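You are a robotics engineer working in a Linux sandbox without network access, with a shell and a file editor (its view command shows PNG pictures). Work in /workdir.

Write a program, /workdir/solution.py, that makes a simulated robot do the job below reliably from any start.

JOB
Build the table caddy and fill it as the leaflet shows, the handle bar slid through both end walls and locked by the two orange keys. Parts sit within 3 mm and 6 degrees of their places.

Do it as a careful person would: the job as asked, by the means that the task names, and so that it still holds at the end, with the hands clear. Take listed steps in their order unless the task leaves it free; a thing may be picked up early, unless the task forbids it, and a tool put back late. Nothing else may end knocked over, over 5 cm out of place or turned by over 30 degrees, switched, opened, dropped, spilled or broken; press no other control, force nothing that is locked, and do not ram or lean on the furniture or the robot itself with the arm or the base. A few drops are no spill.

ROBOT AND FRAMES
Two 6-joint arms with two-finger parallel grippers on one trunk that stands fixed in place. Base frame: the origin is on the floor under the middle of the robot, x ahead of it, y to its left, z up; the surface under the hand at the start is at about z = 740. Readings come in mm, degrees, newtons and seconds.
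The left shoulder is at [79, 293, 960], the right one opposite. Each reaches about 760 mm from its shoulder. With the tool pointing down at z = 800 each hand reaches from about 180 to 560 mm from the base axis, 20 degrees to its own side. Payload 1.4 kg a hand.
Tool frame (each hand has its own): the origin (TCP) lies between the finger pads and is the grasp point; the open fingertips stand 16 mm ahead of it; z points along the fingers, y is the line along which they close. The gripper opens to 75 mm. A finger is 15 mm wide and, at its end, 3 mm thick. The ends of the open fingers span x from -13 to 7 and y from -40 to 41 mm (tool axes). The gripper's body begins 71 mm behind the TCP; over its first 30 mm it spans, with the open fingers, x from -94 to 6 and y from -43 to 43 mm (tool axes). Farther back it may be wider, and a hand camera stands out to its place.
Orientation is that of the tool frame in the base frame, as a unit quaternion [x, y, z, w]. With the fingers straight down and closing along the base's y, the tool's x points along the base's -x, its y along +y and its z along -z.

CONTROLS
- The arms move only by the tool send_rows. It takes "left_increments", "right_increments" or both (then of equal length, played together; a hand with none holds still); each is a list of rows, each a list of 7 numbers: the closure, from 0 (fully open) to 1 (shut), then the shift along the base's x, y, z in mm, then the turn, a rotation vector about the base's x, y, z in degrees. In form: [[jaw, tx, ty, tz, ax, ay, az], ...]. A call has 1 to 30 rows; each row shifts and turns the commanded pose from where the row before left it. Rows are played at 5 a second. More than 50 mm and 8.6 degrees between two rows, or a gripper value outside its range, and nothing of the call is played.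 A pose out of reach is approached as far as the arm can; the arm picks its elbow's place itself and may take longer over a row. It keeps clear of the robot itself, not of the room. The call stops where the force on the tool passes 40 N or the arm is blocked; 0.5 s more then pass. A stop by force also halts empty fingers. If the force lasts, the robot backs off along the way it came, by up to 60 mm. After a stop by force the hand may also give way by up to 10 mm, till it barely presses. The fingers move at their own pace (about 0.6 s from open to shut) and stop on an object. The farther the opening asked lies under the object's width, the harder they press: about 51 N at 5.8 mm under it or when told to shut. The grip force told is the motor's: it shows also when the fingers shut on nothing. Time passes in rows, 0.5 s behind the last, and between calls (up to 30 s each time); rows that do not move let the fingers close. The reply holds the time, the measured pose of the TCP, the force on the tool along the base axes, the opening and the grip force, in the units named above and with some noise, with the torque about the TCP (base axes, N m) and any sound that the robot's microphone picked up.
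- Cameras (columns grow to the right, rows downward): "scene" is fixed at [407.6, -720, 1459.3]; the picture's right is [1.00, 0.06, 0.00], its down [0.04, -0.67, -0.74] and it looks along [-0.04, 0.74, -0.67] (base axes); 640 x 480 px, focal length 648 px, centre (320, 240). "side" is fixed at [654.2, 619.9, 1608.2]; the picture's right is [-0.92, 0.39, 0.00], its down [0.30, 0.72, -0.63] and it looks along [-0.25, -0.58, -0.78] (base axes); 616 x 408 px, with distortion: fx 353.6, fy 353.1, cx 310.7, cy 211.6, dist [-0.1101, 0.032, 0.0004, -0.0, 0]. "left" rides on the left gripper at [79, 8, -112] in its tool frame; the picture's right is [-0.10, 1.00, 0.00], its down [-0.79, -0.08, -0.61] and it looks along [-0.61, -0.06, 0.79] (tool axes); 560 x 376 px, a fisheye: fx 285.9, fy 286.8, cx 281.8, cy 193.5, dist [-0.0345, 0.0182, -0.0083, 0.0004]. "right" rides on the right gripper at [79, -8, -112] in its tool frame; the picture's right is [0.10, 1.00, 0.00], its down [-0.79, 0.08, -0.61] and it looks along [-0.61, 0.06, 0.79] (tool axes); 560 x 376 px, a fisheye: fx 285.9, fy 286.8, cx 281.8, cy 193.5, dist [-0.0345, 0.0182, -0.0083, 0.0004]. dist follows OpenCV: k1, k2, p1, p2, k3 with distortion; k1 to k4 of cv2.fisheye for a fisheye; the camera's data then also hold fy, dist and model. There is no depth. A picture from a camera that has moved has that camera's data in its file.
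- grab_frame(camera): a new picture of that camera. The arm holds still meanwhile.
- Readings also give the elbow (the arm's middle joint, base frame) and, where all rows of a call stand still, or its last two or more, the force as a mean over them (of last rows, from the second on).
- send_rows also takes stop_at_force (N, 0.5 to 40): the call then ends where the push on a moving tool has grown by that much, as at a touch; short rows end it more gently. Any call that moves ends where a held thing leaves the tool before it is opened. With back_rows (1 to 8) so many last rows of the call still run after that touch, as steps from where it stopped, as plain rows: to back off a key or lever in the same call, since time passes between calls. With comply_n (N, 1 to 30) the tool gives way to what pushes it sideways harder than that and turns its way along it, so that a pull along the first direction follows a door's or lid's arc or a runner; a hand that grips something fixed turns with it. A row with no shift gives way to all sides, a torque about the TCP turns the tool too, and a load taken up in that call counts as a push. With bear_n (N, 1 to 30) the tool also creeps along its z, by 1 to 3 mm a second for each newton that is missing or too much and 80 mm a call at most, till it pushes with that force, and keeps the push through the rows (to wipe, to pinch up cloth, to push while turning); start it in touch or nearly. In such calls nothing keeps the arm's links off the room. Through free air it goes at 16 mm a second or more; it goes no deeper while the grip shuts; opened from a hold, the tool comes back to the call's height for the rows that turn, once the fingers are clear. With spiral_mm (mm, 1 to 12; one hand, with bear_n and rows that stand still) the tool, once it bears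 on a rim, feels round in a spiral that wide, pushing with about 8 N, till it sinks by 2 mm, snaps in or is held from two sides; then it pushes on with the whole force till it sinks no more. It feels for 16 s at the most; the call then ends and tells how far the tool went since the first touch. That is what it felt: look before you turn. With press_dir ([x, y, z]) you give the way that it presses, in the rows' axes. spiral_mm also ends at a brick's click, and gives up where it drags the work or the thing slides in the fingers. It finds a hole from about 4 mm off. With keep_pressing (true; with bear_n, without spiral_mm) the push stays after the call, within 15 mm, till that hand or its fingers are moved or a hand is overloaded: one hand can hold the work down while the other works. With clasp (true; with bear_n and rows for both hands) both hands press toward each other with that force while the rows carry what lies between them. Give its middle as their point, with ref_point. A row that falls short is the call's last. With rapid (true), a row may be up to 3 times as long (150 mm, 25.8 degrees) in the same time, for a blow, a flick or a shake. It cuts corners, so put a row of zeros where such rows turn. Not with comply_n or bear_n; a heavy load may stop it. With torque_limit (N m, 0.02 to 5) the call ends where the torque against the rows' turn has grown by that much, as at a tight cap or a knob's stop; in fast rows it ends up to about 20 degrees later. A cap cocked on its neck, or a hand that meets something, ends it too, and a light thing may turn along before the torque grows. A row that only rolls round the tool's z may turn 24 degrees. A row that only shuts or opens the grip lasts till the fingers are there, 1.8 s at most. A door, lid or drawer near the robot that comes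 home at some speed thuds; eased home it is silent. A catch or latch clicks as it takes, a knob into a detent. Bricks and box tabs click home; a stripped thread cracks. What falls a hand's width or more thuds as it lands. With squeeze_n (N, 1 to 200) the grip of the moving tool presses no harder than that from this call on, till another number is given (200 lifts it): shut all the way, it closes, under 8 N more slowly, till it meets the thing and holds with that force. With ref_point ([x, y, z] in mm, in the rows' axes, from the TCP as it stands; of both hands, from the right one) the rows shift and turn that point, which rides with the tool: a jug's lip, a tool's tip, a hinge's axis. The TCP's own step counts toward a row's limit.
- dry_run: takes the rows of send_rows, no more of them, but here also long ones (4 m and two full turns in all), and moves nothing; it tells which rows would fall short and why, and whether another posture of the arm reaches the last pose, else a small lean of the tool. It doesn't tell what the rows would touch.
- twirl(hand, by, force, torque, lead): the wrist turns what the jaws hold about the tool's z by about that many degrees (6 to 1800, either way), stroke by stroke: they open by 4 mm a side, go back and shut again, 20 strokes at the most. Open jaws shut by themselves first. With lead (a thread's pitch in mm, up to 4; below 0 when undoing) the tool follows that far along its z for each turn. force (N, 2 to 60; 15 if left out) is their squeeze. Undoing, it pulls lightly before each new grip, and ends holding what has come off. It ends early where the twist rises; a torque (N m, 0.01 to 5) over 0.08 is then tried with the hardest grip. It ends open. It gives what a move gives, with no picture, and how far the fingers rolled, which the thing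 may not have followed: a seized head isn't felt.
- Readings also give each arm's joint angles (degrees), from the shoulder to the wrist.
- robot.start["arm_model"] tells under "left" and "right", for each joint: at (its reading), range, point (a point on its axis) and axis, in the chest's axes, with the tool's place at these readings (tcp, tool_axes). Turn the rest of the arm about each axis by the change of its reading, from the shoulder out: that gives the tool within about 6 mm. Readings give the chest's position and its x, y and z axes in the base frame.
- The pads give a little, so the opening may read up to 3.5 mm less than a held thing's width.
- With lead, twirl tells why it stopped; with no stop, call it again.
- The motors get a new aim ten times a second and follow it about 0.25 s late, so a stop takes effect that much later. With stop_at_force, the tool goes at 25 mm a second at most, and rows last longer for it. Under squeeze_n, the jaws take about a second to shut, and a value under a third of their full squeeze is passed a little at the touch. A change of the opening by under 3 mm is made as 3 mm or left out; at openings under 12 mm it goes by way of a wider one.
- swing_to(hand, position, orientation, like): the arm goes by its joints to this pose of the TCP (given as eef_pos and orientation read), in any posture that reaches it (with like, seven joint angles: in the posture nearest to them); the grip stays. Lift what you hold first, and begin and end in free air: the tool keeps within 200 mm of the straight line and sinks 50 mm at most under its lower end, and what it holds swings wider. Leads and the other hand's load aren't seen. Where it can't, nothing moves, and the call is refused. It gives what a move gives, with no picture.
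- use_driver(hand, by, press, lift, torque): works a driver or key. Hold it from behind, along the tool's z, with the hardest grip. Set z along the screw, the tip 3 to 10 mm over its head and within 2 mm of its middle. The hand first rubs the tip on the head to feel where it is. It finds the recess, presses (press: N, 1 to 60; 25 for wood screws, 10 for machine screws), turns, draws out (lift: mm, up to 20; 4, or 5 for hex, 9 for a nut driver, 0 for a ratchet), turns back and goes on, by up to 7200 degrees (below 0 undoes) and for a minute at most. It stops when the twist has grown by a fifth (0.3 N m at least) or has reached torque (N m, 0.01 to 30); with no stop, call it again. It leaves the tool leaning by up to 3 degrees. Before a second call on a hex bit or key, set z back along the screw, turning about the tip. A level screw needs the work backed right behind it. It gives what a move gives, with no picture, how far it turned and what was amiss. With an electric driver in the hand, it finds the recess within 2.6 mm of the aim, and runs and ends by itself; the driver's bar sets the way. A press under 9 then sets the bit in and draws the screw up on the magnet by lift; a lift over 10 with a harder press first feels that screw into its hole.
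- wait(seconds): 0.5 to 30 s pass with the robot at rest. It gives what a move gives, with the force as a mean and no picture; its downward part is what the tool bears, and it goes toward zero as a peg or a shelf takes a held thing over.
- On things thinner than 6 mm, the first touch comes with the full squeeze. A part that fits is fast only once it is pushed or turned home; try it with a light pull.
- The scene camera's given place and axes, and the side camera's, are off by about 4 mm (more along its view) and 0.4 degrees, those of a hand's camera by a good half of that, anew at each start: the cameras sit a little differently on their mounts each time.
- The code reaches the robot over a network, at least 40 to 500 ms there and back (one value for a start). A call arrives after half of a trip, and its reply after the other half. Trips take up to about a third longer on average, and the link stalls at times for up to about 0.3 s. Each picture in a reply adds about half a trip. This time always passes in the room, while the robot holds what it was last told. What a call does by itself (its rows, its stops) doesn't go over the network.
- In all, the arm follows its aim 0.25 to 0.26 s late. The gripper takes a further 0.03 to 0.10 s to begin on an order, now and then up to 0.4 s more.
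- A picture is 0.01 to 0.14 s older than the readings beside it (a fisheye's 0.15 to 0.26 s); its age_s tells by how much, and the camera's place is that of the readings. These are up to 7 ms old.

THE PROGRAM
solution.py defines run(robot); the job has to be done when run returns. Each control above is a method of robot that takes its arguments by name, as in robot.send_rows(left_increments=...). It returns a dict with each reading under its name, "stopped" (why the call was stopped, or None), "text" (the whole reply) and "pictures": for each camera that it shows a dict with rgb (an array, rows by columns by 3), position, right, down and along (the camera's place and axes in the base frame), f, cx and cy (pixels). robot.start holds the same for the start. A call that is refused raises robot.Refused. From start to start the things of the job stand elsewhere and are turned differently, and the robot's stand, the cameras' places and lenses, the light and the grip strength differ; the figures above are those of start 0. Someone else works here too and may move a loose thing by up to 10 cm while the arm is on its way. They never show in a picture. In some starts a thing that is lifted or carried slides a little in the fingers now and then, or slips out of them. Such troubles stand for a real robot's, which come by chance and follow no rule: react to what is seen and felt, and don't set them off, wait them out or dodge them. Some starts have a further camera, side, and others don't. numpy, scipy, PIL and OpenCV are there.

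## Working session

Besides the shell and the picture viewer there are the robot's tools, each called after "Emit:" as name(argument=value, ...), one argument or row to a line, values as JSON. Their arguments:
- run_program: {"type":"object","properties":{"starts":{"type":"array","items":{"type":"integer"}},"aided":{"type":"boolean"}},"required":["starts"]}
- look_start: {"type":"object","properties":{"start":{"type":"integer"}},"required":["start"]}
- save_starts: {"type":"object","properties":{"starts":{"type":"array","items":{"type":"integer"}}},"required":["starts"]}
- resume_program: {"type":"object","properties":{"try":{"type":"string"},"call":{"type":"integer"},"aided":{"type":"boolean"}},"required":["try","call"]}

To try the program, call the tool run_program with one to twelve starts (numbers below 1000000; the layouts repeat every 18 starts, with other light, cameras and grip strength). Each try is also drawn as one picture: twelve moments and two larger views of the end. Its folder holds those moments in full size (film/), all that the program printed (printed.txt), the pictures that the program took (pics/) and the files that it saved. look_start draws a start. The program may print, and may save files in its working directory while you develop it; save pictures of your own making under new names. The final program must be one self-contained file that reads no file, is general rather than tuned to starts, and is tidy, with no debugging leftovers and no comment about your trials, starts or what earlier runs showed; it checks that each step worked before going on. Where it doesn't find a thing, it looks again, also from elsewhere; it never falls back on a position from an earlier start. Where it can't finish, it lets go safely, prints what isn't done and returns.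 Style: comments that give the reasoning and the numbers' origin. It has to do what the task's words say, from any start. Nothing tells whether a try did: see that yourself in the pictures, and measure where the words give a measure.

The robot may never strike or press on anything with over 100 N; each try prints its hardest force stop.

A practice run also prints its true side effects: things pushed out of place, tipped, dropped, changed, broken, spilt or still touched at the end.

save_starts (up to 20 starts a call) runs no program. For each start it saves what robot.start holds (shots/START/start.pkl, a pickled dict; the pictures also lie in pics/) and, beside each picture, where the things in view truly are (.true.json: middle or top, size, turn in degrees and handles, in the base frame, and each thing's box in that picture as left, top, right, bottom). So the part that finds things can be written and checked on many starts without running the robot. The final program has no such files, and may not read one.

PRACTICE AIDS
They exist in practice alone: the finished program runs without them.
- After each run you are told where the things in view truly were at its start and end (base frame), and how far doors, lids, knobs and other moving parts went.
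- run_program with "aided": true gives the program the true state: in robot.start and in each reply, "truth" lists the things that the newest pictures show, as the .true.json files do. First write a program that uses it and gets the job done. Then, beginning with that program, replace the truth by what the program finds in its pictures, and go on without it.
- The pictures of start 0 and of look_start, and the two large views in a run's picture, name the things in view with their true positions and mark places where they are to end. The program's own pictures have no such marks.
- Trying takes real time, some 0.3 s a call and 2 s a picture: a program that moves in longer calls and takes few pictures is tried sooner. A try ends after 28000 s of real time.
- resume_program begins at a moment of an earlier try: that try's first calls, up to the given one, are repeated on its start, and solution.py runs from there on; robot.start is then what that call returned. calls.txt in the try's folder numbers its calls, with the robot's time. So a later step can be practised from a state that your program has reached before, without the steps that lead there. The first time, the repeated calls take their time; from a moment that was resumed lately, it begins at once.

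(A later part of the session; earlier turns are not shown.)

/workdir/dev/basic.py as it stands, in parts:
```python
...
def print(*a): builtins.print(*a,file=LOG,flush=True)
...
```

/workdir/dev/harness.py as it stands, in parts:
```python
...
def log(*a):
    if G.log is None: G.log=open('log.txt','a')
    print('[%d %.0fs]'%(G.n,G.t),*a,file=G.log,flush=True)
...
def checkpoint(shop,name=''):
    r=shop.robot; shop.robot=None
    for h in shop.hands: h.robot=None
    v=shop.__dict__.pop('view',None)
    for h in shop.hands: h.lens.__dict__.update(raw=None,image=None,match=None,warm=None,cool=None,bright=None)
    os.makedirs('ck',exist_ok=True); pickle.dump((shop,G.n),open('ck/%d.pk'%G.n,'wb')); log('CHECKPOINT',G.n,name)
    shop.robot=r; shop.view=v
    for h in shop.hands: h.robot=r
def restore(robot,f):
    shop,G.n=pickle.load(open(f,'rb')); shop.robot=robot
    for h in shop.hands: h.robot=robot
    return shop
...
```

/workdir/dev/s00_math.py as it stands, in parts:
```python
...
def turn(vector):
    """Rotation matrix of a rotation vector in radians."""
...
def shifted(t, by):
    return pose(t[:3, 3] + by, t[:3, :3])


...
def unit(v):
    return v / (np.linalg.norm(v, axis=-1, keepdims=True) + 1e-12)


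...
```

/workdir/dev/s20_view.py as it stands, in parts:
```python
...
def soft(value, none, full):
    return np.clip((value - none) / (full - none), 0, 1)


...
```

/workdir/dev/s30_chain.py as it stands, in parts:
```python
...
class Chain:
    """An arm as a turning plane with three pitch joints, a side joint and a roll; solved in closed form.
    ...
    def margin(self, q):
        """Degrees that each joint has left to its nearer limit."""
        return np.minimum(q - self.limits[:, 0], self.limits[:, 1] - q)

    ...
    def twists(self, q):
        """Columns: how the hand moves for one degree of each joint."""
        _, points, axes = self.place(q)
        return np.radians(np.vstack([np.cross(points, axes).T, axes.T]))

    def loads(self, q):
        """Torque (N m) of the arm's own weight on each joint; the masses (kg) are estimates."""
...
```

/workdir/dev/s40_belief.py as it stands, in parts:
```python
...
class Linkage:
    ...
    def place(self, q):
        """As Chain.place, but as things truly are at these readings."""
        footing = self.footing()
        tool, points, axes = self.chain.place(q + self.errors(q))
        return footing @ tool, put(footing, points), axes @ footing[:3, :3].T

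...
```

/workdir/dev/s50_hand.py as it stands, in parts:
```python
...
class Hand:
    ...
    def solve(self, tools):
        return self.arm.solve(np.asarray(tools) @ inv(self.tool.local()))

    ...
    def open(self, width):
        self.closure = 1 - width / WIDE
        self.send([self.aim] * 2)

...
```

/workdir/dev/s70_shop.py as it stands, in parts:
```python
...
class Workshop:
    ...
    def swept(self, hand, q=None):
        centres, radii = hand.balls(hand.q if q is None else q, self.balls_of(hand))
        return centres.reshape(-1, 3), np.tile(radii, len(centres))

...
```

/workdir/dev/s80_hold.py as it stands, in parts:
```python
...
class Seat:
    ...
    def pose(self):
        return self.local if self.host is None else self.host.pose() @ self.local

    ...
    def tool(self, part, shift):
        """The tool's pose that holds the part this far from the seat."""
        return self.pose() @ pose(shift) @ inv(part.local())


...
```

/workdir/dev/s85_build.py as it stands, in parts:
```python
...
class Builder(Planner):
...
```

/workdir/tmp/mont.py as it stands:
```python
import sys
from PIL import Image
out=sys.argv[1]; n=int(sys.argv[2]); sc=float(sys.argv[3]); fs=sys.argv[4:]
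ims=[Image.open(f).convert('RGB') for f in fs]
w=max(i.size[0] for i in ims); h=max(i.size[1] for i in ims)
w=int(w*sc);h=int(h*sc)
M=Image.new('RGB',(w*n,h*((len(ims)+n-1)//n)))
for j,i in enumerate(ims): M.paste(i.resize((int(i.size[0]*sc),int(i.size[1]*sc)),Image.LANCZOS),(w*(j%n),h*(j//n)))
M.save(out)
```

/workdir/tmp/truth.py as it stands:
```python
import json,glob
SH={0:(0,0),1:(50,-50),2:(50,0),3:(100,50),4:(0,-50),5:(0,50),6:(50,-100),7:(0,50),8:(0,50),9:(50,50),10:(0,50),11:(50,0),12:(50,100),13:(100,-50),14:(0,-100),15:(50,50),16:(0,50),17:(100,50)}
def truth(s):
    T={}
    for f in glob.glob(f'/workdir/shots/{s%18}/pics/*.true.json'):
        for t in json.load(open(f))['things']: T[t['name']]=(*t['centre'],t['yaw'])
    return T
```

```bash
cd /workdir; awk -F'[][ ]' '$2>=338 && $2<=525' runs/028_start6/log.txt | cut -c1-230
```

```text
[338 596s]   look r leftra:98 base:95 sidewa:42 tabbed:81 sidewa:80 crossd:41 saltsh:50 pepper:44 sauceb:62 
[338 596s] checked pepper shaker [ 0.2 -0.1  0.   0.   0.   0. ]
[338 596s] TRUE caddy base [327 -33 746] y-14.0 t0; pepper shaker [307   0 792] y-131.0 t0; 
[338 596s] CHECKPOINT 338 pepper shaker
[338 596s] sauce bottle right [-0.78 -1.35 91.83] [ 0.08  0.14 -0.99]
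[343 610s]   look r leftra:78 base:97 sidewa:53 crossd:86 saltsh:59 sauceb:61 
[346 614s]   look r leftra:81 base:100 sidewa:54 crossd:78 saltsh:35 pepper:55 sauceb:48 
[347 618s]    shut 29.0
[353 632s]   look l leftra:76 rightr:98 base:92 sidewa:66 tabbed:55 sidewa:60 crossd:75 endwal:90 endwal:50 saltsh:86 pepper:40 sauceb:60 mustar:55 | ERR sauce bottle [0.2 0.7 1.7] tilt 0/0
[355 634s]   look r leftra:100 base:94 sidewa:53 tabbed:91 sidewa:78 crossd:73 endwal:100 pepper:31 sauceb:36 | ERR sauce bottle [ 0.7 -1.1 -0. ] tilt 0/1
[355 634s]    SLID [-2.45 -0.14 -1.5   0.06 -0.72  0.02]
[358 639s] gate 48 [ 0.98 -0.17 52.13  0.06 -0.27 -0.05] [ 0.53 -0.82 43.47  0.04 -0.03  0.03] F [-0.6, 0.4, 1.0]
[362 644s]   look l leftra:75 rightr:98 base:93 sidewa:66 tabbed:54 sidewa:66 crossd:71 endwal:15 saltsh:86 pepper:54 sauceb:90 mustar:45 | ERR sauce bottle [ 0.7 -0.3  0. ] tilt 0/0
[364 646s]   look r leftra:100 base:96 sidewa:28 tabbed:97 sidewa:69 crossd:64 saltsh:73 pepper:27 sauceb:52 | ERR sauce bottle [ 0.8 -0.6  0. ] tilt 0/0
[365 648s] down [ 1.65 -0.68  2.62 -0.16 -0.1   0.07] F [-1.0, 0.1, 0.2]
[366 650s] down [-0.06  0.04  0.55  0.01 -0.03 -0.03] F [-0.1, 1.9, 0.3]
[371 656s]   look l leftra:75 rightr:97 base:94 sidewa:65 tabbed:55 sidewa:64 crossd:75 endwal:80 endwal:46 saltsh:82 pepper:57 sauceb:63 mustar:47 
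[373 659s]   look r leftra:98 rightr:26 base:95 sidewa:36 tabbed:95 sidewa:78 crossd:35 endwal:88 saltsh:75 pepper:25 sauceb:50 
[373 659s] checked sauce bottle [ 1.89 -1.36  0.    0.    0.    0.  ]
[373 659s] TROUBLE the sauce bottle doesn't sit at its place
[375 662s] sauce bottle right [-1.56  0.   91.83] [ 0.16  0.   -0.99]
[379 666s]   look r leftra:95 rightr:19 base:98 sidewa:58 tabbed:95 sidewa:78 crossd:50 endwal:100 saltsh:75 pepper:15 sauceb:63 
[383 672s]   look r leftra:100 base:98 sidewa:75 tabbed:89 sidewa:72 crossd:58 saltsh:81 sauceb:50 
[385 677s]    shut 29.0
[392 690s]   look l leftra:75 rightr:96 base:93 sidewa:68 tabbed:55 sidewa:61 crossd:73 endwal:94 endwal:48 saltsh:89 pepper:50 sauceb:40 mustar:43 | ERR sauce bottle [-0.2  0.9  0.5] tilt 0/0
[392 690s]    refit sauce bottle 0.41 0.43
[392 690s]    refit sauce bottle 0.41 0.51
[394 692s]   look r leftra:98 base:94 sidewa:67 tabbed:97 sidewa:76 crossd:72 endwal:100 pepper:41 sauceb:31 | ERR sauce bottle [ 0.3 -1.1  0.7] tilt 0/0
[397 697s] gate 48 [ 0.08  0.47 52.28  0.05  0.1   0.32] [-0.23  0.25 43.37 -0.13 -0.13 -0.05] F [-0.4, -0.3, 1.5]
[402 703s]   look l leftra:74 rightr:95 base:93 sidewa:70 tabbed:52 sidewa:68 crossd:73 endwal:5 saltsh:86 pepper:47 sauceb:72 mustar:45 | ERR sauce bottle [ 0.6 -0.   0.6] tilt 1/0
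[404 705s]   look r leftra:98 base:96 sidewa:28 tabbed:96 sidewa:74 crossd:67 saltsh:78 pepper:16 sauceb:57 | ERR sauce bottle [ 0.8 -1.3  0.4] tilt 1/0
[405 708s] down [-1.59 -0.61  0.48 -0.15  0.09  0.14] F [-1.3, 0.3, 1.2]
[406 709s] down [ 0.13 -0.35  1.52  0.02  0.18  0.13] F [-2.7, -2.2, -0.7]
[411 716s]   look l leftra:75 rightr:97 base:93 sidewa:72 tabbed:52 sidewa:65 crossd:75 endwal:66 endwal:54 saltsh:86 pepper:50 sauceb:61 mustar:46 
[413 718s]   look r leftra:96 rightr:19 base:99 sidewa:36 tabbed:94 sidewa:79 crossd:51 endwal:100 saltsh:81 pepper:14 sauceb:58 
[413 718s] checked sauce bottle [ 1.68 -2.49  0.    0.    0.    0.  ]
[413 718s] TROUBLE the sauce bottle doesn't sit at its place
[415 721s] sauce bottle right [-1.56  0.   91.83] [ 0.16  0.   -0.99]
[419 725s]   look r leftra:95 rightr:19 base:97 sidewa:63 tabbed:87 sidewa:77 crossd:42 endwal:100 saltsh:75 pepper:26 sauceb:50 
[422 730s]   look r leftra:100 base:98 sidewa:85 tabbed:91 sidewa:73 crossd:58 saltsh:78 sauceb:54 
[426 738s]    shut 29.0
[432 752s]   look l rightr:100 keyblo:70 base:96 sidewa:89 tabbed:72 sidewa:70 crossd:0 endwal:94 endwal:51 saltsh:57 pepper:0 handle:93 key:69 key:53 sauceb:85 | ERR sauce bottle [ 1.4  0.5 -1.1] tilt 1/0
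[434 755s]   look r base:87 sidewa:65 tabbed:95 sidewa:74 crossd:75 endwal:100 pepper:35 sauceb:35 | ERR sauce bottle [ 1.2 -0.5 -0.7] tilt 0/0
[437 760s] gate 48 [ 0.09 -0.35 52.09 -0.02 -0.11 -0.04] [-0.8   0.32 41.46  0.16  0.1  -0.11] F [-0.5, 0.7, 0.3]
[441 764s]   look l rightr:100 keyblo:75 base:96 sidewa:81 tabbed:70 sidewa:62 crossd:0 endwal:93 endwal:51 saltsh:67 pepper:0 sauceb:46 handle:87 key:69 key:53 | ERR sauce bottle [ 1.6 -0.2 -0.3] tilt 0/0
[443 767s]   look r base:95 sidewa:28 tabbed:95 sidewa:75 crossd:66 saltsh:75 pepper:16 sauceb:36 | ERR sauce bottle [ 0.9 -0.6 -0.4] tilt 0/0
[444 770s] down [ 0.44 -0.07  1.79 -0.07  0.03 -0.06] F [-0.5, 0.1, 1.5]
[449 776s]   look l rightr:100 keyblo:95 base:92 sidewa:88 tabbed:68 sidewa:66 crossd:0 endwal:93 endwal:53 saltsh:68 pepper:0 sauceb:70 handle:80 key:69 key:53 
[451 778s]   look r rightr:19 base:98 sidewa:43 tabbed:95 sidewa:77 crossd:46 endwal:91 saltsh:53 pepper:25 sauceb:37 
[451 778s] checked sauce bottle [ 3.03 -1.34  0.    0.    0.    0.  ]
[451 778s] TROUBLE the sauce bottle doesn't sit at its place
[453 782s] sauce bottle right [-1.56  0.   91.83] [ 0.16  0.   -0.99]
[457 786s]   look r leftra:93 rightr:14 base:95 sidewa:51 tabbed:96 sidewa:76 crossd:52 endwal:100 saltsh:77 pepper:42 sauceb:63 
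[460 791s]   look r leftra:100 base:94 sidewa:78 tabbed:95 sidewa:75 crossd:57 saltsh:75 sauceb:39 
[462 796s]    shut 29.0
[467 807s]   look l rightr:100 keyblo:100 base:92 sidewa:89 tabbed:78 sidewa:70 crossd:0 endwal:95 endwal:52 saltsh:65 pepper:0 handle:86 key:76 key:61 sauceb:78 | ERR sauce bottle [ 1.   0.7 -0.2] tilt 0/0
[469 809s]   look r base:85 sidewa:61 tabbed:95 sidewa:73 crossd:76 endwal:100 pepper:58 sauceb:35 | ERR sauce bottle [ 0.6  0.1 -0.7] tilt 0/0
[470 811s] gate 48 [-0.19 -0.07 52.75  0.1   0.16 -0.11] [-0.02  1.36 42.89  0.12  0.2   0.29] F [0.0, -1.1, 1.2]
[473 815s]   look l rightr:100 keyblo:100 base:92 sidewa:89 tabbed:55 sidewa:66 crossd:0 endwal:94 endwal:54 saltsh:54 pepper:0 sauceb:36 handle:85 key:69 key:53 | ERR sauce bottle [ 1.6 -0.4 -0.1] tilt 0/0
[475 817s]   look r base:94 sidewa:32 tabbed:96 sidewa:73 crossd:67 saltsh:65 pepper:16 sauceb:50 | ERR sauce bottle [ 1.1 -0.4  0. ] tilt 0/1
[476 820s] down [ 0.51 -0.02  1.47  0.04  0.18  0.08] F [-0.6, -0.7, 0.4]
[481 826s]   look l rightr:100 keyblo:100 base:100 sidewa:85 tabbed:60 sidewa:58 crossd:0 endwal:94 endwal:56 saltsh:65 pepper:0 sauceb:73 handle:78 key:69 key:46 
[483 828s]   look r rightr:15 base:97 sidewa:41 tabbed:93 sidewa:77 crossd:53 endwal:100 saltsh:66 pepper:13 sauceb:64 
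[483 828s] checked sauce bottle [ 2.65 -0.35  0.    0.    0.    0.  ]
[483 828s] TROUBLE the sauce bottle doesn't sit at its place
[485 832s] sauce bottle right [-1.56  0.   91.83] [ 0.16  0.   -0.99]
[489 836s]   look r leftra:96 rightr:15 base:96 sidewa:60 tabbed:96 sidewa:76 crossd:53 endwal:100 saltsh:69 pepper:31 sauceb:60 
[492 841s]   look r leftra:100 base:96 sidewa:62 tabbed:95 sidewa:74 crossd:53 saltsh:77 pepper:30 sauceb:45 
[496 848s]    shut 29.0
[503 860s]   look l rightr:100 keyblo:100 base:96 sidewa:88 tabbed:70 sidewa:70 crossd:0 endwal:94 endwal:52 saltsh:60 pepper:0 handle:92 key:69 key:53 sauceb:65 | ERR sauce bottle [ 0.9  0.2 -0.1] tilt 0/1
[505 863s]   look r base:85 sidewa:56 tabbed:97 sidewa:76 crossd:76 endwal:92 pepper:41 sauceb:36 | ERR sauce bottle [0.5 0.  0. ] tilt 0/0
[509 869s] gate 48 [ 1.    0.17 52.7  -0.06 -0.1   0.29] [ 0.05  0.19 42.57  0.01  0.04  0.13] F [-0.2, -0.9, 0.9]
[512 872s]   look l rightr:90 keyblo:100 base:96 sidewa:92 tabbed:60 sidewa:62 crossd:0 endwal:95 endwal:56 saltsh:59 pepper:0 sauceb:58 handle:85 key:69 key:46 | ERR sauce bottle [1.2 0.2 0.3] tilt 0/0
[514 874s]   look r base:95 sidewa:32 tabbed:97 sidewa:76 crossd:65 saltsh:73 pepper:25 sauceb:47 | ERR sauce bottle [ 0.8 -0.5 -0.7] tilt 0/1
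[515 877s] down [ 0.16  0.98  1.8   0.21 -0.05  0.03] F [0.2, 1.2, 0.3]
[516 878s] down [-0.57  0.66  1.01  0.06  0.07  0.02] F [-1.1, -1.4, -0.8]
[521 884s]   look l rightr:100 keyblo:100 base:96 sidewa:86 tabbed:60 sidewa:58 crossd:0 endwal:94 endwal:54 saltsh:57 pepper:0 sauceb:68 handle:85 key:76 key:46 
[523 887s]   look r rightr:14 base:97 sidewa:27 tabbed:92 sidewa:79 crossd:47 endwal:100 saltsh:60 pepper:25 sauceb:69 
[523 887s] checked sauce bottle [0.11 0.98 0.   0.   0.   0.  ]
[523 887s] TRUE caddy base [327 -33 746] y-14.0 t0; sauce bottle [347 -67 803] y23.0 t0; 
[523 887s] CHECKPOINT 523 sauce bottle
[523 887s] mustard bottle left [-1.56  0.   91.83] [ 0.16  0.   -0.99]
```

```bash
cd /workdir; awk -F'[][ ]' '$2>=484 && $2<=500' runs/028_start11/log.txt | cut -c1-200; awk '$1>=484 && $1<=497' runs/028_start11/moves.txt | cut -d' ' -f1-5,12-23,30-36;  awk -F'[][ ]' '$2>=640 && $2<=660' runs/028_start11/log.txt | cut -c1-200; awk '$1>=640 && $1<=656' runs/028_start11/moves.txt | cut -d' ' -f1-5,12-23,30-36; echo;  awk '$1>=658 && $1<=670' runs/028_start6/moves.txt | cut -d' ' -f1-5,12-23,30-36; awk -F'[][ ]' '$2>=655 && $2<=668' runs/028_start6/log.txt | cut -c1-200
```

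```text
[484 870s]    shut 15.2
[488 882s]   look l leftra:22 rightr:88 keyblo:100 base:93 sidewa:66 tabbed:90 crossd:86 endwal:91 endwal:90 saltsh:73 sauceb:94 handle:86 | ERR handle bar [ 1.4 -2.2 -0.4] tilt 0/0
[490 885s]   look r rightr:100 keyblo:100 key:76 key:8 handle:90 | ERR handle bar [ 0.9 -1.  -0.3] tilt 0/0
[492 888s] TROUBLE the right hand ran into something F [-3.1, 0.0, -1.1]
[497 897s]   look l leftra:22 rightr:88 keyblo:93 base:96 sidewa:73 tabbed:93 crossd:93 endwal:91 endwal:91 saltsh:78 sauceb:94 handle:86 | ERR handle bar [-0.   1.2 -0.2] tilt 0/0
[499 899s]   look r rightr:98 keyblo:97 handle:92 key:76 key:32 | ERR handle bar [ 0.5 -0.  -0.3] tilt 0/0
485 r 1 1 1 -0.285 0.298 0.231 -0.756 -0.144 -0.094 0.818 -1.197 -2.045 0.145 -0.254 -0.197 0.106 26.959 108.043 46.239 -16.664 92.707 1.738
486 r 0 1 1 -0.073 0.68 -0.982 0.346 -0.526 -0.268 1.71 0.816 -0.335 0.544 -0.006 0.148 2.648 52.32 40.023 91.545 -15.983 81.078 5.085
491 r 0 1 1 -0.134 0.045 -0.378 0.572 -0.302 -0.284 -0.673 -0.377 1.854 0.308 0.18 0.118 3.812 52.259 40.826 90.42 -16.183 82.224 4.027
492 r 0 1 1 -0.089 -0.135 1.246 -0.938 -0.179 -0.107 -1.139 -0.342 -4.054 0.176 0.154 0.002 3.702 52.395 39.223 91.853 -16.276 82.116 3.289
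494 r 1 1 1 -0.094 -0.077 -0.05 -0.117 0.019 -0.083 0.861 -0.765 0.725 0.001 -0.267 -0.013 3.325 52.78 38.709 92.363 -16.268 81.71 4.934
495 r 0 1 1 -0.033 -0.358 -0.505 0.717 -0.093 -0.018 -0.206 -0.038 5.197 0.101 -0.147 -0.022 2.699 53.221 39.837 90.971 -16.298 81.053 3.338
[647 1135s]   look l leftra:100 keyblo:87 base:99 sidewa:76 tabbed:93 sidewa:85 endwal:84 endwal:95 sauceb:91 handle:86 key:96 key:97 | ERR key [-1.   0.9  0.6] tilt 1/0
[649 1138s]   look r leftra:86 rightr:0 base:100 sidewa:55 tabbed:50 crossd:35 endwal:81 endwal:89 saltsh:53 pepper:20 sauceb:80 mustar:60 handle:94 key:83 key:100 | ERR key [-0.4 -0.   0.4] tilt 1/0
[651 1141s] TROUBLE the right hand ran into something F [2.3, 3.4, 4.3]
[656 1151s]   look l leftra:100 keyblo:88 base:98 sidewa:75 tabbed:96 sidewa:85 endwal:86 endwal:95 sauceb:85 handle:88 key:100 key:100 | ERR key [-0.4  0.   0.6] tilt 0/0
[658 1153s]   look r leftra:89 rightr:0 base:80 sidewa:63 tabbed:42 crossd:20 endwal:82 endwal:81 saltsh:66 pepper:16 sauceb:100 mustar:72 handle:92 key:91 key:100 | ERR key [-0.4 -0.3  0.2] tilt 0/1
[658 1153s] spare 1.3963374001681501 0.5825938582501706
640 r 0 1 1 -0.088 -0.704 1.148 -0.551 -0.048 0.002 -0.211 -1.355 0.782 0.11 -0.035 -0.067 50.203 53.04 25.225 74.942 17.654 34.083 5.534
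641 r 0 1 1 0.082 0.127 -0.564 0.289 -0.015 -0.014 -0.171 1.084 1.636 0.115 -0.087 0.101 50.033 51.445 30.637 71.16 17.623 34.103 4.858
642 r 0 1 1 -0.041 -0.36 1.362 -0.893 -0.019 0.01 -0.251 -0.826 -3.205 -0.067 0.084 -0.041 50.154 51.904 28.711 72.343 17.629 34.082 5.644
643 r 0 1 1 -0.035 0.228 -0.669 0.292 -0.017 -0.005 0.842 0.553 1.293 0.122 -0.085 -0.023 50.147 51.315 30.742 71.159 17.627 34.101 0.825
644 r 0 1 1 0.018 0.079 -0.538 0.499 0.021 -0.085 -0.193 -0.133 1.675 -0.086 0.0 0.08 49.879 50.797 32.071 70.097 17.491 33.982 6.081
645 r 0 1 1 -0.03 0.446 -0.837 0.621 -0.095 -0.057 0.126 0.073 -0.228 -0.15 0.205 0.062 49.926 50.43 32.369 69.976 17.612 33.97 2.881
650 r 0 1 1 0.064 0.25 -0.796 0.273 0.048 0.138 0.617 1.59 1.882 0.251 -0.191 -0.075 49.681 50.507 32.614 70.033 17.577 33.684 1.939
651 r 0 1 1 -0.039 0.47 -1.607 0.565 -0.08 0.076 2.086 2.314 4.02 0.522 -0.304 -0.068 49.852 50.291 33.413 69.753 17.738 33.806 5.945
653 r 1 1 1 0.032 -1.42 3.079 -1.644 0.051 -0.003 -1.676 -1.745 -1.928 -0.042 -0.026 0.012 49.822 53.145 23.113 77.195 17.688 33.81 6.233
654 r 0 1 1 0.051 -1.919 4.076 -2.169 0.032 -0.013 -2.223 -2.022 -2.115 -0.016 -0.032 0.048 49.791 54.059 21.03 77.817 17.635 33.908 5.868

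658 r 0 1 1 -0.052 -0.131 0.005 -0.091 -0.014 0.013 0.66 -0.166 1.211 0.109 -0.192 -0.059 25.195 54.193 33.308 73.81 14.31 38.146 5.639
659 r 0 1 1 -0.129 -0.219 0.202 -0.127 -0.041 0.018 0.439 -0.968 0.995 0.103 -0.115 -0.131 25.219 54.272 33.123 73.75 14.303 38.16 1.655
660 r 0 1 1 -0.047 0.058 -0.204 0.166 -0.053 -0.03 0.148 -0.259 0.396 0.025 0.042 -0.002 25.136 53.995 33.53 73.457 14.314 38.208 5.178
665 r 0 1 1 -0.097 -0.019 0.357 -0.06 -0.199 -0.025 -0.9 -0.796 -1.689 0.043 0.333 -0.01 25.281 54.072 32.724 73.962 14.695 38.19 4.519
666 r 0 1 1 -0.031 0.244 -0.992 0.064 0.004 0.065 3.199 1.217 2.915 0.312 -0.627 -0.092 25.199 53.812 34.111 73.788 14.412 38.103 5.235
668 r 1 1 1 -0.112 -0.72 1.745 -0.858 -0.145 -0.178 -1.755 -1.603 -1.89 -0.012 0.226 0.098 24.747 56.972 27.86 76.574 14.386 37.726 6.41
669 r 0 1 1 0.069 -1.157 3.505 -1.362 0.013 -0.09 -5.632 -1.957 -6.622 -0.456 0.899 0.147 24.518 57.773 24.952 77.196 14.203 37.718 1.954
[655 1132s]   look l rightr:80 keyblo:100 base:99 sidewa:62 tabbed:90 sidewa:86 crossd:93 endwal:90 endwal:80 saltsh:76 pepper:43 mustar:77 key:50 key:42 handle:92 | ERR handle bar [-1.5 -1.1  0. ] ti
[657 1134s]   look r rightr:98 handle:89 | ERR handle bar [-1.1 -0.9  0.1] tilt 0/0
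[662 1139s]   look l rightr:77 keyblo:100 base:99 sidewa:65 tabbed:90 sidewa:81 crossd:93 endwal:89 endwal:83 saltsh:85 pepper:40 mustar:75 key:46 key:35 handle:94 | ERR handle bar [-1.6  0.3  0.1] ti
[664 1141s]   look r rightr:98 handle:90 | ERR handle bar [-1.5 -0.2  0. ] tilt 0/0
[666 1144s] TROUBLE the right hand ran into something F [4.2, 3.1, 0.4]
```

```bash
cd /workdir; awk -F'[][ ]' '$2>=800 && $2<=817' runs/028_start6/log.txt | cut -c1-260; awk '$1>=803' runs/028_start6/moves.txt | cut -d' ' -f1-5,12-23,30-36; ls runs/028_start6/film
```

```text
[800 1328s]   look l rightr:97 keyblo:100 base:98 sidewa:63 tabbed:90 sidewa:95 crossd:93 endwal:84 endwal:82 saltsh:80 pepper:43 mustar:51 handle:85 key:94 key:57 
[802 1330s]   look r leftra:88 base:100 tabbed:58 sidewa:70 crossd:46 endwal:74 endwal:78 saltsh:7 pepper:0 sauceb:55 mustar:59 handle:92 
[802 1330s] checked key [ 0.09  0.24 -0.02 -0.    0.59  0.12]
[802 1330s] TRUE caddy base [327 -33 746] y-14.0 t0; orange key [385 -49 886] y76.0 t0; orange key [ 457 -395  770] y-90.0 t0; side w [0, -57, 26]; side w [1, 56, 26]; tabbed [0, 0, 26]; cross  [0, 0, 30]; end wa [-56, 0, 75]; end wa [56, -1, 75]; handle [-2, 
[802 1330s] CHECKPOINT 802 key
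[802 1330s] key right [ 0.  0. 30.] [ 0.  0. -1.]
[806 1341s]   look r rightr:81 keyblo:80 
[810 1346s]   look r rightr:81 keyblo:87 key:44 
[813 1350s]    shut 5.1
[815 1359s] right hand out of reach, approached as far as the arm can row 27 (row 27: the arm would meet the other arm; short by 4.0 mm and 1.0 degrees)
[815 1359s] TROUBLE the right hand was stopped on its way F [-2.3, -2.9, 0.0]
[817 1362s] right hand out of reach, approached as far as the arm can row 2 (row 2: the arm would meet the other arm; short by 4.0 mm and 2.0 degrees)
[817 1362s] TROUBLE the right hand was stopped on its way F [-1.5, -1.7, 0.0]
804 r 0 1 0 0.327 -0.608 0.229 0.128 -0.044 0.474 0.583 2.522 3.321 -0.048 -0.247 -0.147 -20.094 41.069 72.359 67.31 -0.28 71.383 3.585
807 r 0 1 0 0.023 -0.025 0.154 0.059 -0.085 0.024 -0.892 0.765 -0.335 0.144 0.148 -0.001 -19.783 40.49 72.435 67.337 -0.107 71.814 2.78
808 r 0 1 0 -0.215 0.543 -0.559 0.208 -0.124 -0.335 0.499 -1.502 -1.499 0.183 0.138 0.12 -19.506 42.619 75.437 62.218 -0.097 72.105 1.253
811 r 0 1 0 0.124 0.111 0.116 -0.482 0.089 0.215 1.2 0.288 -1.37 -0.171 -0.208 -0.09 -19.62 43.099 74.793 62.851 -0.39 71.57 2.739
812 r 0 1 0 -0.067 0.111 -0.181 0.045 0.0 0.035 0.505 -0.673 -0.087 -0.009 -0.023 -0.102 -19.461 43.084 75.071 62.386 -0.297 71.718 1.304
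814 r 1 1 1 -0.04 -0.026 0.147 -0.402 0.029 -0.132 0.627 -0.643 -0.508 -0.12 -0.256 0.092 -19.337 40.65 72.72 67.263 -0.326 71.924 1.53
815 r 0 0 1 1.872 0.146 0.259 -0.466 0.234 -1.792 -6.741 6.576 -2.107 -0.054 -0.264 3.661 54.113 25.321 65.828 88.436 -1.591 -16.685 3.701
817 r 0 0 1 1.811 0.127 0.283 -0.48 0.241 -1.548 -6.624 6.377 -2.093 -0.055 -0.271 3.357 54.118 25.34 65.804 88.45 -1.593 -16.935 2.267
819 r 0 0 1 1.825 0.138 0.279 -0.441 0.266 -1.542 -6.728 6.265 -2.108 -0.108 -0.265 3.365 54.103 25.33 65.808 88.411 -1.618 -16.941 1.881
821 r 0 0 1 1.825 0.116 0.304 -0.466 0.276 -1.486 -6.742 6.262 -2.091 -0.096 -0.285 3.308 54.104 25.351 65.783 88.436 -1.628 -16.998 3.09
823 r 0 0 1 1.828 0.08 0.358 -0.484 0.276 -1.485 -6.846 6.155 -2.1 -0.095 -0.284 3.311 54.1 25.387 65.729 88.454 -1.628 -16.999 2.163
00_0s.png
01_63s.png
02_99s.png
03_176s.png
04_248s.png
05_345s.png
06_467s.png
07_677s.png
08_793s.png
09_976s.png
10_1141s.png
11_1368s.png
```

```bash
cd /workdir; cat > tmp/mv2.py <<'E'
import numpy as np,sys,glob
np.set_printoptions(precision=2,suppress=True,linewidth=200)
for d in sorted(glob.glob('runs/028*')):
    L=[l.split() for l in open(d+'/moves.txt')]
    for s in 'lr':
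        A=np.array([[float(x) for x in [l[0]]+l[2:]] for l in L if l[1]==s])
        fr=A[(A[:,1]==0)&(A[:,2]==1)]
        c=np.linalg.norm(fr[:,16:19],axis=1)
        print(d[-8:],s,len(fr),'miss med %.1f p90 %.1f max %.1f'%(np.median(c),np.percentile(c,90),c.max()),'stiction end',A[-1,22:28])
E
python tmp/mv2.py; awk '$1>=484 && $1<=497' runs/028_start11/moves.txt | cut -d' ' -f1-20,24-29; awk '$1>=640 && $1<=656' runs/028_start11/moves.txt | cut -d' ' -f1-20,24-29;
```

```text
_start10 l 83 miss med 1.1 p90 2.3 max 2.9 stiction end [0.06 0.27 0.13 0.5  0.41 0.57]
_start10 r 33 miss med 1.6 p90 2.9 max 3.6 stiction end [0.14 0.27 0.19 0.52 0.48 0.5 ]
_start11 l 113 miss med 1.1 p90 2.3 max 3.4 stiction end [0.1  0.25 0.07 0.54 0.42 0.53]
_start11 r 112 miss med 1.5 p90 3.3 max 5.2 stiction end [0.06 0.46 0.34 0.8  0.53 0.59]
8_start3 l 112 miss med 1.1 p90 2.2 max 3.2 stiction end [0.03 0.28 0.1  0.43 0.47 0.51]
8_start3 r 113 miss med 1.3 p90 3.0 max 6.1 stiction end [0.06 0.38 0.28 0.6  0.64 0.59]
8_start6 l 111 miss med 1.4 p90 2.2 max 3.2 stiction end [0.1  0.3  0.08 0.34 0.5  0.61]
8_start6 r 165 miss med 1.1 p90 2.1 max 8.9 stiction end [0.03 0.31 0.08 0.46 0.39 0.55]
8_start8 l 112 miss med 1.2 p90 2.3 max 3.8 stiction end [0.11 0.18 0.03 0.43 0.43 0.63]
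8_start8 r 84 miss med 1.3 p90 2.5 max 3.6 stiction end [0.04 0.27 0.14 0.5  0.5  0.54]
8_start9 l 104 miss med 0.9 p90 1.4 max 2.2 stiction end [0.07 0.23 0.05 0.33 0.53 0.62]
8_start9 r 85 miss med 1.2 p90 2.2 max 3.5 stiction end [0.07 0.28 0.12 0.48 0.52 0.59]
485 r 1 1 1 -1.0 -1.0 -1.0 1.0 -0.08 -1.0 -0.285 0.298 0.231 -0.756 -0.144 -0.094 0.818 -1.197 -2.045 0.062 0.28 0.191 0.72 0.561 0.524
486 r 0 1 1 1.0 1.0 -1.0 1.0 -0.097 -1.0 -0.073 0.68 -0.982 0.346 -0.526 -0.268 1.71 0.816 -0.335 0.062 0.28 0.191 0.72 0.561 0.524
491 r 0 1 1 1.0 0.217 1.0 -1.0 -1.0 1.0 -0.134 0.045 -0.378 0.572 -0.302 -0.284 -0.673 -0.377 1.854 0.059 0.305 0.216 0.737 0.563 0.537
492 r 0 1 1 -1.0 0.167 -1.0 1.0 -1.0 -1.0 -0.089 -0.135 1.246 -0.938 -0.179 -0.107 -1.139 -0.342 -4.054 0.052 0.306 0.197 0.712 0.578 0.523
494 r 1 1 1 -1.0 1.0 -1.0 1.0 -0.772 -1.0 -0.094 -0.077 -0.05 -0.117 0.019 -0.083 0.861 -0.765 0.725 0.053 0.305 0.19 0.704 0.581 0.525
495 r 0 1 1 -1.0 1.0 1.0 -1.0 -1.0 -1.0 -0.033 -0.358 -0.505 0.717 -0.093 -0.018 -0.206 -0.038 5.197 0.053 0.305 0.19 0.704 0.581 0.525
640 r 0 1 1 0.812 -1.0 1.0 -1.0 -0.026 0.078 -0.088 -0.704 1.148 -0.551 -0.048 0.002 -0.211 -1.355 0.782 0.067 0.329 0.236 0.695 0.533 0.596
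641 r 0 1 1 -0.807 -1.0 1.0 -1.0 -0.403 0.173 0.082 0.127 -0.564 0.289 -0.015 -0.014 -0.171 1.084 1.636 0.063 0.354 0.261 0.72 0.533 0.596
642 r 0 1 1 1.0 0.057 -1.0 1.0 -0.53 -0.033 -0.041 -0.36 1.362 -0.893 -0.019 0.01 -0.251 -0.826 -3.205 0.06 0.347 0.236 0.705 0.533 0.596
643 r 0 1 1 0.121 -1.0 1.0 -1.0 -0.736 0.118 -0.035 0.228 -0.669 0.292 -0.017 -0.005 0.842 0.553 1.293 0.059 0.347 0.219 0.689 0.534 0.595
644 r 0 1 1 -1.0 -1.0 1.0 -1.0 -1.0 -1.0 0.018 0.079 -0.538 0.499 0.021 -0.085 -0.193 -0.133 1.675 0.059 0.335 0.194 0.674 0.534 0.595
645 r 0 1 1 -0.566 -0.222 -1.0 1.0 -0.787 -1.0 -0.03 0.446 -0.837 0.621 -0.095 -0.057 0.126 0.073 -0.228 0.058 0.331 0.169 0.649 0.533 0.6
650 r 0 1 1 -1.0 1.0 -1.0 1.0 -0.719 -1.0 0.064 0.25 -0.796 0.273 0.048 0.138 0.617 1.59 1.882 0.058 0.326 0.194 0.674 0.537 0.603
651 r 0 1 1 1.0 1.0 -1.0 1.0 0.063 0.816 -0.039 0.47 -1.607 0.565 -0.08 0.076 2.086 2.314 4.02 0.055 0.339 0.219 0.687 0.535 0.596
653 r 1 1 1 0.469 1.0 -1.0 1.0 -0.078 0.922 0.032 -1.42 3.079 -1.644 0.051 -0.003 -1.676 -1.745 -1.928 0.055 0.339 0.219 0.687 0.535 0.596
654 r 0 1 1 0.912 -1.0 1.0 -1.0 -0.266 1.0 0.051 -1.919 4.076 -2.169 0.032 -0.013 -2.223 -2.022 -2.115 0.055 0.339 0.219 0.687 0.535 0.596
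```

```bash
cd /workdir; export OMP_NUM_THREADS=1; cat > tmp/mv3.py <<'E'
import sys,glob; sys.path[:0]=['/workdir/dev','/workdir/tmp']
from harness import *
ALL=[]
for d in sorted(glob.glob('runs/028*')+glob.glob('runs/027*')):
    st=pickle.load(open('shots/%s/start.pkl'%d.split('start')[1],'rb'))
    L=[l.split() for l in open(d+'/moves.txt')]
    for s,side in zip('lr',('left','right')):
        ch=Chain(st['arm_model'][side],st['chest position'])
        A=np.array([[float(x) for x in [l[0]]+l[2:]] for l in L if l[1]==s])
        S=np.zeros(6); rows=[]
        for a in A:
            n,pr,ran,load=a[:4]; way,miss,cart,stic,q,F=a[4:10],a[10:16],a[16:22],a[22:28],a[28:34],a[34]
            aim=ch.place(q+miss+way*stic)[0]
            C=pose(aim[:3,3]+S[:3],turn(np.radians(S[3:]))@aim[:3,:3])
            if not ran: S=np.zeros(6); continue
            if not pr: rows.append(np.r_[n,way,ch.solve(C)-q,q,ch.loads(q),S,load])
            if not pr and F<8:
                large=soft(np.linalg.norm(cart[:3]),2.5,5); S=S+np.r_[(0.12+0.55*large)*np.clip(cart[:3],-5,5),0.12*cart[3:]]
        R=np.array(rows); ALL.append((d,s,R))
        out=[]
        for j in range(6):
            m=np.abs(R[:,1+j])>0.99
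            c=np.linalg.lstsq(np.c_[R[m,1+j],np.ones(m.sum())],R[m,7+j],rcond=None)[0]; r=R[m,7+j]-c[0]*R[m,1+j]-c[1]
            out.append('%.2f%+.2f(%.2f)'%(c[0],c[1],1.48*np.median(np.abs(r))))
        print(d[-8:],s,len(R),' '.join(out),'S',R[[len(R)//3,2*len(R)//3,-1],25:28].ravel().round(1))
pickle.dump(ALL,open('tmp/mv3.pk','wb'))
E
python tmp/mv3.py
```

```text
7_start2 l 170 0.05-0.05(0.11) 0.25-0.11(0.15) 0.15+0.12(0.27) 0.57-0.17(0.28) 0.48-0.11(0.21) 0.55-0.07(0.15) S [ 0.3 -0.1  0.7  0.2 -0.1  0.2  0.1 -0.3  0.5]
7_start2 r 80 0.10-0.13(0.19) 0.41-0.36(0.32) 0.25+0.60(0.85) 0.56-0.68(0.63) 0.57-0.33(0.39) 0.64-0.14(0.19) S [0.3 0.7 0.2 0.3 0.3 0.5 0.5 0.3 0.1]
7_start3 l 102 0.07+0.05(0.13) 0.30-0.09(0.24) 0.16+0.06(0.31) 0.49-0.19(0.38) 0.47+0.17(0.31) 0.45+0.09(0.18) S [ 0.   0.2  0.4  0.4 -0.8  0.9  0.5  0.1  0.4]
7_start3 r 24 0.06-0.02(0.09) 0.22+0.00(0.19) 0.19-0.10(0.20) 0.58-0.07(0.30) 0.53-0.02(0.19) 0.61+0.09(0.12) S [0.3 0.3 0.7 0.9 0.7 1.1 0.9 0.6 1.2]
7_start6 l 40 0.09+0.02(0.08) 0.27-0.19(0.16) 0.14+0.24(0.30) 0.43-0.27(0.27) 0.47+0.04(0.17) 0.64+0.03(0.15) S [ 0.1 -0.3  0.3  0.1  0.1  0.4  0.1 -0.   0.4]
7_start6 r 46 0.08-0.01(0.09) 0.24-0.00(0.17) 0.16-0.17(0.31) 0.43+0.16(0.25) 0.44-0.05(0.14) 0.54-0.05(0.10) S [ 0.4  0.   0.3 -0.1  0.6  1.   0.2  0.3  1. ]
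7_start7 l 159 0.10+0.06(0.16) 0.28-0.13(0.19) 0.17+0.12(0.30) 0.41-0.21(0.30) 0.50+0.21(0.18) 0.47+0.02(0.17) S [-0.2 -0.3  0.3  0.5 -0.3  0.7 -0.3 -0.9 -0.1]
7_start7 r 87 0.13-0.08(0.15) 0.30-0.12(0.24) 0.09+0.13(0.43) 0.54-0.18(0.24) 0.52-0.19(0.18) 0.47+0.07(0.19) S [ 0.   0.5  0.5  0.8  0.5  1.1  0.  -0.4  0.2]
_start10 l 83 0.10-0.01(0.11) 0.24-0.15(0.20) 0.13+0.16(0.18) 0.49-0.14(0.18) 0.38+0.06(0.14) 0.63-0.05(0.17) S [-0.4 -0.   0.6 -0.9 -0.5  0.2 -0.3 -0.3 -0.1]
_start10 r 33 0.17-0.11(0.16) 0.27-0.05(0.26) 0.16+0.07(0.33) 0.50-0.26(0.34) 0.37-0.35(0.12) 0.53-0.02(0.19) S [-0.3 -0.2  0.6  1.   1.3  2.   0.1  0.3  0.2]
_start11 l 113 0.08-0.03(0.10) 0.25-0.21(0.17) 0.09+0.27(0.32) 0.54-0.37(0.36) 0.41-0.00(0.18) 0.51+0.01(0.17) S [ 0.1 -0.5  0.8  0.9 -0.7  1.1  0.2 -0.2  0.9]
_start11 r 112 0.08-0.12(0.09) 0.50-0.38(0.56) 0.27+0.67(0.97) 0.75-0.63(0.75) 0.56-0.23(0.28) 0.61-0.17(0.22) S [0.7 0.6 1.  0.  0.1 1.7 1.  0.6 1.9]
8_start3 l 112 0.09+0.12(0.16) 0.24-0.02(0.21) 0.12-0.01(0.30) 0.47-0.03(0.30) 0.46+0.36(0.28) 0.53+0.05(0.19) S [ 0.  -0.6  0.3  0.2 -0.3  0.3  0.1 -0.1  0.6]
8_start3 r 113 0.11-0.06(0.11) 0.28-0.60(0.63) -0.08+1.02(1.20) 0.49-0.90(0.62) 0.73-0.13(0.30) 0.64+0.02(0.23) S [1.  1.1 1.8 0.2 0.3 0.7 0.6 0.8 1.1]
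8_start6 l 111 0.09+0.05(0.11) 0.31-0.22(0.28) 0.11+0.28(0.36) 0.36-0.33(0.30) 0.43+0.20(0.17) 0.61+0.06(0.12) S [-0.5 -0.1  0.3  0.4 -0.6  0.6  0.2 -0.   0.4]
8_start6 r 165 0.07-0.08(0.08) 0.26-0.17(0.23) 0.13+0.14(0.30) 0.49-0.19(0.27) 0.43-0.20(0.19) 0.57+0.09(0.18) S [0.4 0.1 0.9 0.3 0.7 0.5 0.4 1.  1.4]
8_start8 l 112 0.09+0.08(0.14) 0.21-0.05(0.19) 0.14+0.09(0.27) 0.45-0.12(0.24) 0.39+0.22(0.23) 0.64+0.07(0.16) S [-0.2 -0.1 -0.2  0.   0.3 -0.1  0.2 -0.4  0.6]
8_start8 r 84 0.04-0.02(0.10) 0.30-0.16(0.21) 0.15+0.17(0.33) 0.61-0.28(0.35) 0.49-0.20(0.24) 0.55+0.06(0.16) S [-0.2  0.9  1.  -0.3  0.7  0.5 -0.3  0.5  1. ]
8_start9 l 104 0.08+0.10(0.09) 0.21-0.12(0.21) 0.04+0.23(0.24) 0.33-0.24(0.32) 0.48+0.19(0.20) 0.63+0.00(0.15) S [ 0.2 -0.1  0.2  0.3 -0.5  0.1  0.1  0.3  0.4]
8_start9 r 85 0.08-0.02(0.07) 0.29-0.14(0.20) 0.15+0.14(0.42) 0.49-0.22(0.36) 0.52-0.12(0.23) 0.59-0.10(0.17) S [-0.2  0.4  0.1  0.4  0.4  0.6  0.1  0.4  0.8]
```

```bash
cd /workdir; export OMP_NUM_THREADS=1; cat > tmp/mv4.py <<'E'
import sys,glob; sys.path[:0]=['/workdir/dev','/workdir/tmp']
from harness import *
ALL=pickle.load(open('tmp/mv3.pk','rb'))
st=pickle.load(open('shots/0/start.pkl','rb')); CH={s[0]:Chain(st['arm_model'][s],st['chest position']) for s in('left','right')}
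def jac(ch,q): return np.linalg.solve(twists(pose(ch.place(q)[0][:3,3])),ch.twists(q))
W=np.array([1,1,1,3,3,3.])
def design(s,R,kind):
    A=[];b=[]
    for r in R:
        way,lead,q,ld=r[1:7],r[7:13],r[13:19],r[19:25]; J=jac(CH[s],q)
        C=CH[s].place(q+lead)[0]; y=np.concatenate(gap(CH[s].place(q)[0],C))
        cols=[J*way]
        if 'g' in kind: cols.append((J*ld)[:,1:5])
        if 'c' in kind: cols.append(J)
        if 'o' in kind: cols.append(np.eye(6))
        if 'w' in kind: cols.append((J*way*np.abs(ld))[:,1:5])
        A.append(np.hstack(cols)*W[:,None]); b.append(y*W)
    return np.array(A),np.array(b)
for kind in('','g','gw','o','c','go','gc'):
    res=[];cs=[]
    for d,s,R in ALL:
        if len(R)<70: continue
        A,b=design(s,R,kind); w=np.ones(len(A))
        for it in range(4):
            c=np.linalg.lstsq((A*w[:,None,None]).reshape(-1,A.shape[2]),(b*w[:,None]).ravel(),rcond=None)[0]; r=b-A@c; w=1/np.sqrt(1+np.sum(r[:,:3]**2,1)/6)
        res.append(np.c_[r,R[:,15]]); cs.append(c)
    r=np.vstack(res); n=np.linalg.norm(r[:,:3],axis=1)
    print(kind,'med %.2f p90 %.2f p99 %.2f'%tuple(np.percentile(n,[50,90,99])),'| straight',np.percentile(n[r[:,6]<45],[50,90]),'rms',np.sqrt((r[:,:6]**2).mean(0))/W); print('   mean',np.mean(cs,0)); print('   sd  ',np.std(cs,0))
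E
python tmp/mv4.py
```

```text
 med 1.27 p90 2.38 p99 3.85 | straight [1.49 2.68] rms [0.88 0.84 1.03 0.36 0.24 0.14]
   mean [0.06 0.23 0.09 0.48 0.48 0.56]
   sd   [0.02 0.02 0.03 0.07 0.06 0.05]
g med 1.11 p90 2.12 p99 3.57 | straight [1.28 2.8 ] rms [0.83 0.76 0.89 0.3  0.2  0.14]
   mean [ 0.06  0.25  0.1   0.46  0.46  0.55 -0.01  0.   -0.48 -1.16]
   sd   [0.02 0.02 0.02 0.05 0.07 0.05 0.01 0.01 0.22 0.78]
gw med 1.05 p90 2.02 p99 3.47 | straight [1.21 2.71] rms [0.78 0.73 0.85 0.29 0.18 0.14]
   mean [ 0.06  0.06  0.16  0.37  0.41  0.55 -0.01 -0.   -0.39 -0.76  0.02 -0.01  0.46  0.98]
   sd   [0.02 0.09 0.2  0.06 0.07 0.05 0.01 0.01 0.2  1.02 0.01 0.05 0.16 0.85]
o med 1.15 p90 2.16 p99 3.48 | straight [1.32 2.42] rms [0.83 0.77 0.91 0.21 0.19 0.12]
   mean [ 0.06  0.24  0.1   0.46  0.47  0.55  0.22  0.04  0.49  0.05 -0.12 -0.  ]
   sd   [0.02 0.02 0.02 0.06 0.06 0.05 0.14 0.34 0.21 0.31 0.09 0.07]
c med 1.16 p90 2.21 p99 3.61 | straight [1.35 2.63] rms [0.87 0.79 0.9  0.23 0.22 0.13]
   mean [ 0.06  0.25  0.1   0.46  0.47  0.55 -0.01 -0.12  0.1  -0.18 -0.02  0.01]
   sd   [0.02 0.02 0.03 0.06 0.06 0.05 0.06 0.06 0.1  0.11 0.18 0.05]
go med 1.09 p90 2.08 p99 3.35 | straight [1.23 2.53] rms [0.8  0.74 0.87 0.21 0.19 0.12]
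   mean [ 0.06  0.24  0.1   0.45  0.46  0.54 -0.    0.   -0.32 -0.72  0.06 -0.06  0.18  0.   -0.07 -0.01]
   sd   [0.02 0.02 0.02 0.05 0.07 0.05 0.01 0.01 0.16 0.49 0.16 0.21 0.35 0.25 0.08 0.07]
gc med 1.09 p90 2.11 p99 3.51 | straight [1.23 2.7 ] rms [0.82 0.75 0.87 0.23 0.21 0.13]
   mean [ 0.06  0.25  0.1   0.46  0.46  0.55  0.    0.03 -0.46 -0.8  -0.01 -0.12 -0.01 -0.11 -0.01  0.  ]
   sd   [0.02 0.02 0.03 0.06 0.07 0.05 0.02 0.05 0.18 0.45 0.06 0.14 0.24 0.09 0.17 0.05]
```

```bash
cd /workdir; export OMP_NUM_THREADS=1; cat > tmp/c6.py <<'E'
import sys,glob; sys.path[:0]=['/workdir/dev','/workdir/tmp']
from harness import *
w=restore(None,'runs/028_start6/ck/823.pk')
l,r=w.hands; print(l.q,r.q)
for true in (1,0):
    if not true:
        for h in w.hands:
            for sl in (h.arm.offsets,h.arm.root.slot,h.arm.sag): w.belief.x[sl]=0
    a,ra=w.swept(l); b,rb=w.swept(r)
    D=np.linalg.norm(a[:,None]-b,axis=2)-ra[:,None]-rb
    for k in np.argsort(D,None)[:5]:
        i,j=np.unravel_index(k,D.shape); print(true,i-len(ra),j-len(rb),round(D[i,j],1),a[i],ra[i],b[j],rb[j])
print(l.chain.limits, r.chain.limits, l.chain.links, l.chain.wrist, l.chain.root)
E
python tmp/c6.py; python tmp/mont.py tmp/m.png 1 1 runs/028_start6/film/11_1368s.png
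```

```text
[-22.88  56.27  54.41  50.06  57.52  54.44] [ 54.1   25.39  65.73  88.45  -1.63 -17.  ]
1 -5 -10 36.1 [ 285.29  200.2  1123.88] 66.0 [ 307.73   55.93 1117.96] 44.0
1 -6 -10 38.7 [ 345.31  174.84 1117.89] 42.0 [ 307.73   55.93 1117.96] 44.0
1 -7 -10 49.9 [ 395.63  153.82 1083.85] 42.0 [ 307.73   55.93 1117.96] 44.0
1 -5 -11 78.7 [ 285.29  200.2  1123.88] 66.0 [ 277.32   13.76 1117.56] 42.0
1 -5 -43 83.2 [ 285.29  200.2  1123.88] 66.0 [ 258.03   60.63 1035.85] 18.0
0 -6 -10 41.5 [ 347.26  178.44 1119.11] 42.0 [ 316.76   54.6  1119.87] 44.0
0 -5 -10 42.2 [ 287.23  203.82 1124.99] 66.0 [ 316.76   54.6  1119.87] 44.0
0 -7 -10 49.1 [ 397.52  157.18 1085.15] 42.0 [ 316.76   54.6  1119.87] 44.0
0 -8 -10 82.8 [ 447.79  135.92 1051.19] 42.0 [ 316.76   54.6  1119.87] 44.0
0 -5 -11 83.4 [ 287.23  203.82 1124.99] 66.0 [ 286.26   12.48 1119.48] 42.0
[[-173.    148.  ]
 [ -88.    118.  ]
 [   6.    161.24]
 [ -74.23  101.77]
 [ -88.     88.  ]
 [-117.99  118.01]] [[-148.    173.  ]
 [ -88.    118.  ]
 [   6.    161.24]
 [ -74.24  101.76]
 [ -88.     88.  ]
 [-118.    118.  ]] [263.96 252.21  74.03] [ -43.97    0.05 -166.23] [ 60.  299.9 959.9]
```

View /workdir/tmp/m.png

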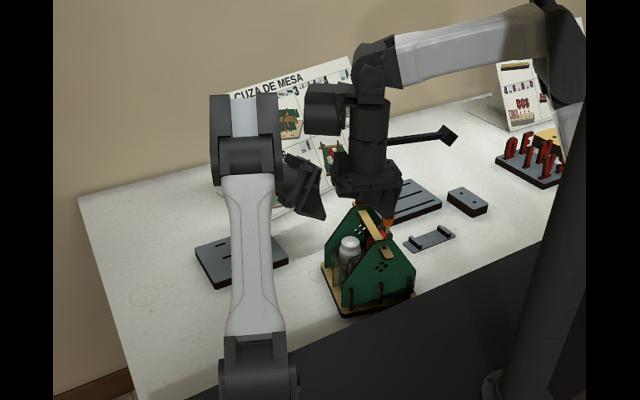

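```bash
cd /workdir; cat > solution.py <<'E'
import sys; sys.path.insert(0,'/workdir/dev')
from harness import *
@main
def run(robot):
    w=Builder(robot); l,r=w.hands; rng=np.random.default_rng(1); out=[]
    w.go(r,REST); r.open(22); l.open(50)
    poses=[(-25,20,60,60,30,40),(-35,10,70,60,-20,-60),(-20,25,45,40,55,50),(-30,5,75,85,0,0),(-15,20,60,30,60,-30),(-30,15,60,50,45,90)]
    for ql in poses:
        w.go(l,np.array(ql,float)); a,ra=w.swept(l); tool=l.pose()
        n=0
        while n<36:
            if n<20: q=rng.uniform([0,-10,40,0,-60,-110],[70,60,120,95,60,110])
            else:
                t=pose(tool[:3,3]+rng.normal(0,50,3),Rotation.random(random_state=rng).as_matrix()); q=r.solve(t)
            if r.chain.margin(q).min()<8: continue
            b,rb=w.swept(r,q); D=np.linalg.norm(a[:,None]-b,axis=2)-ra[:,None]-rb
            if not 55<D.min()<75: continue
            i,j=np.unravel_index(D.argmin(),D.shape); d=unit(a[i]-b[j])
            T=np.array([shifted(r.arm.place(q)[0],d*3*k) for k in range(26)]); Q=r.solve(T)
            if r.chain.margin(Q).min()<3: continue
            n+=1
            aims=list(r.chain.place(np.array([r.q+(Q[0]-r.q)*s for s in(.33,.66)]))[0])+list(r.chain.place(Q)[0])
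            rows=[[0.7,*np.concatenate(gap(p,m)).round(1).tolist()] for p,m in zip([r.aim]+aims,aims)]
            try: rep=robot.dry_run(right_increments=rows)
            except robot.Refused as e: log('refused',e); continue
            out.append((l.q.copy(),Q,rep['text']))
            if len(out)<4: log(rep['text'])
    pickle.dump((w.hands[0].chain,w.hands[1].chain,out),open('dry.pk','wb')); checkpoint(w)
E
cp tmp/full.py tmp/full_old.py 2>/dev/null; cat tmp/full.py
```

```text
import sys; sys.path.insert(0,'/workdir/dev')
from harness import *
@main
def run(robot):
    Builder(robot).build()
```

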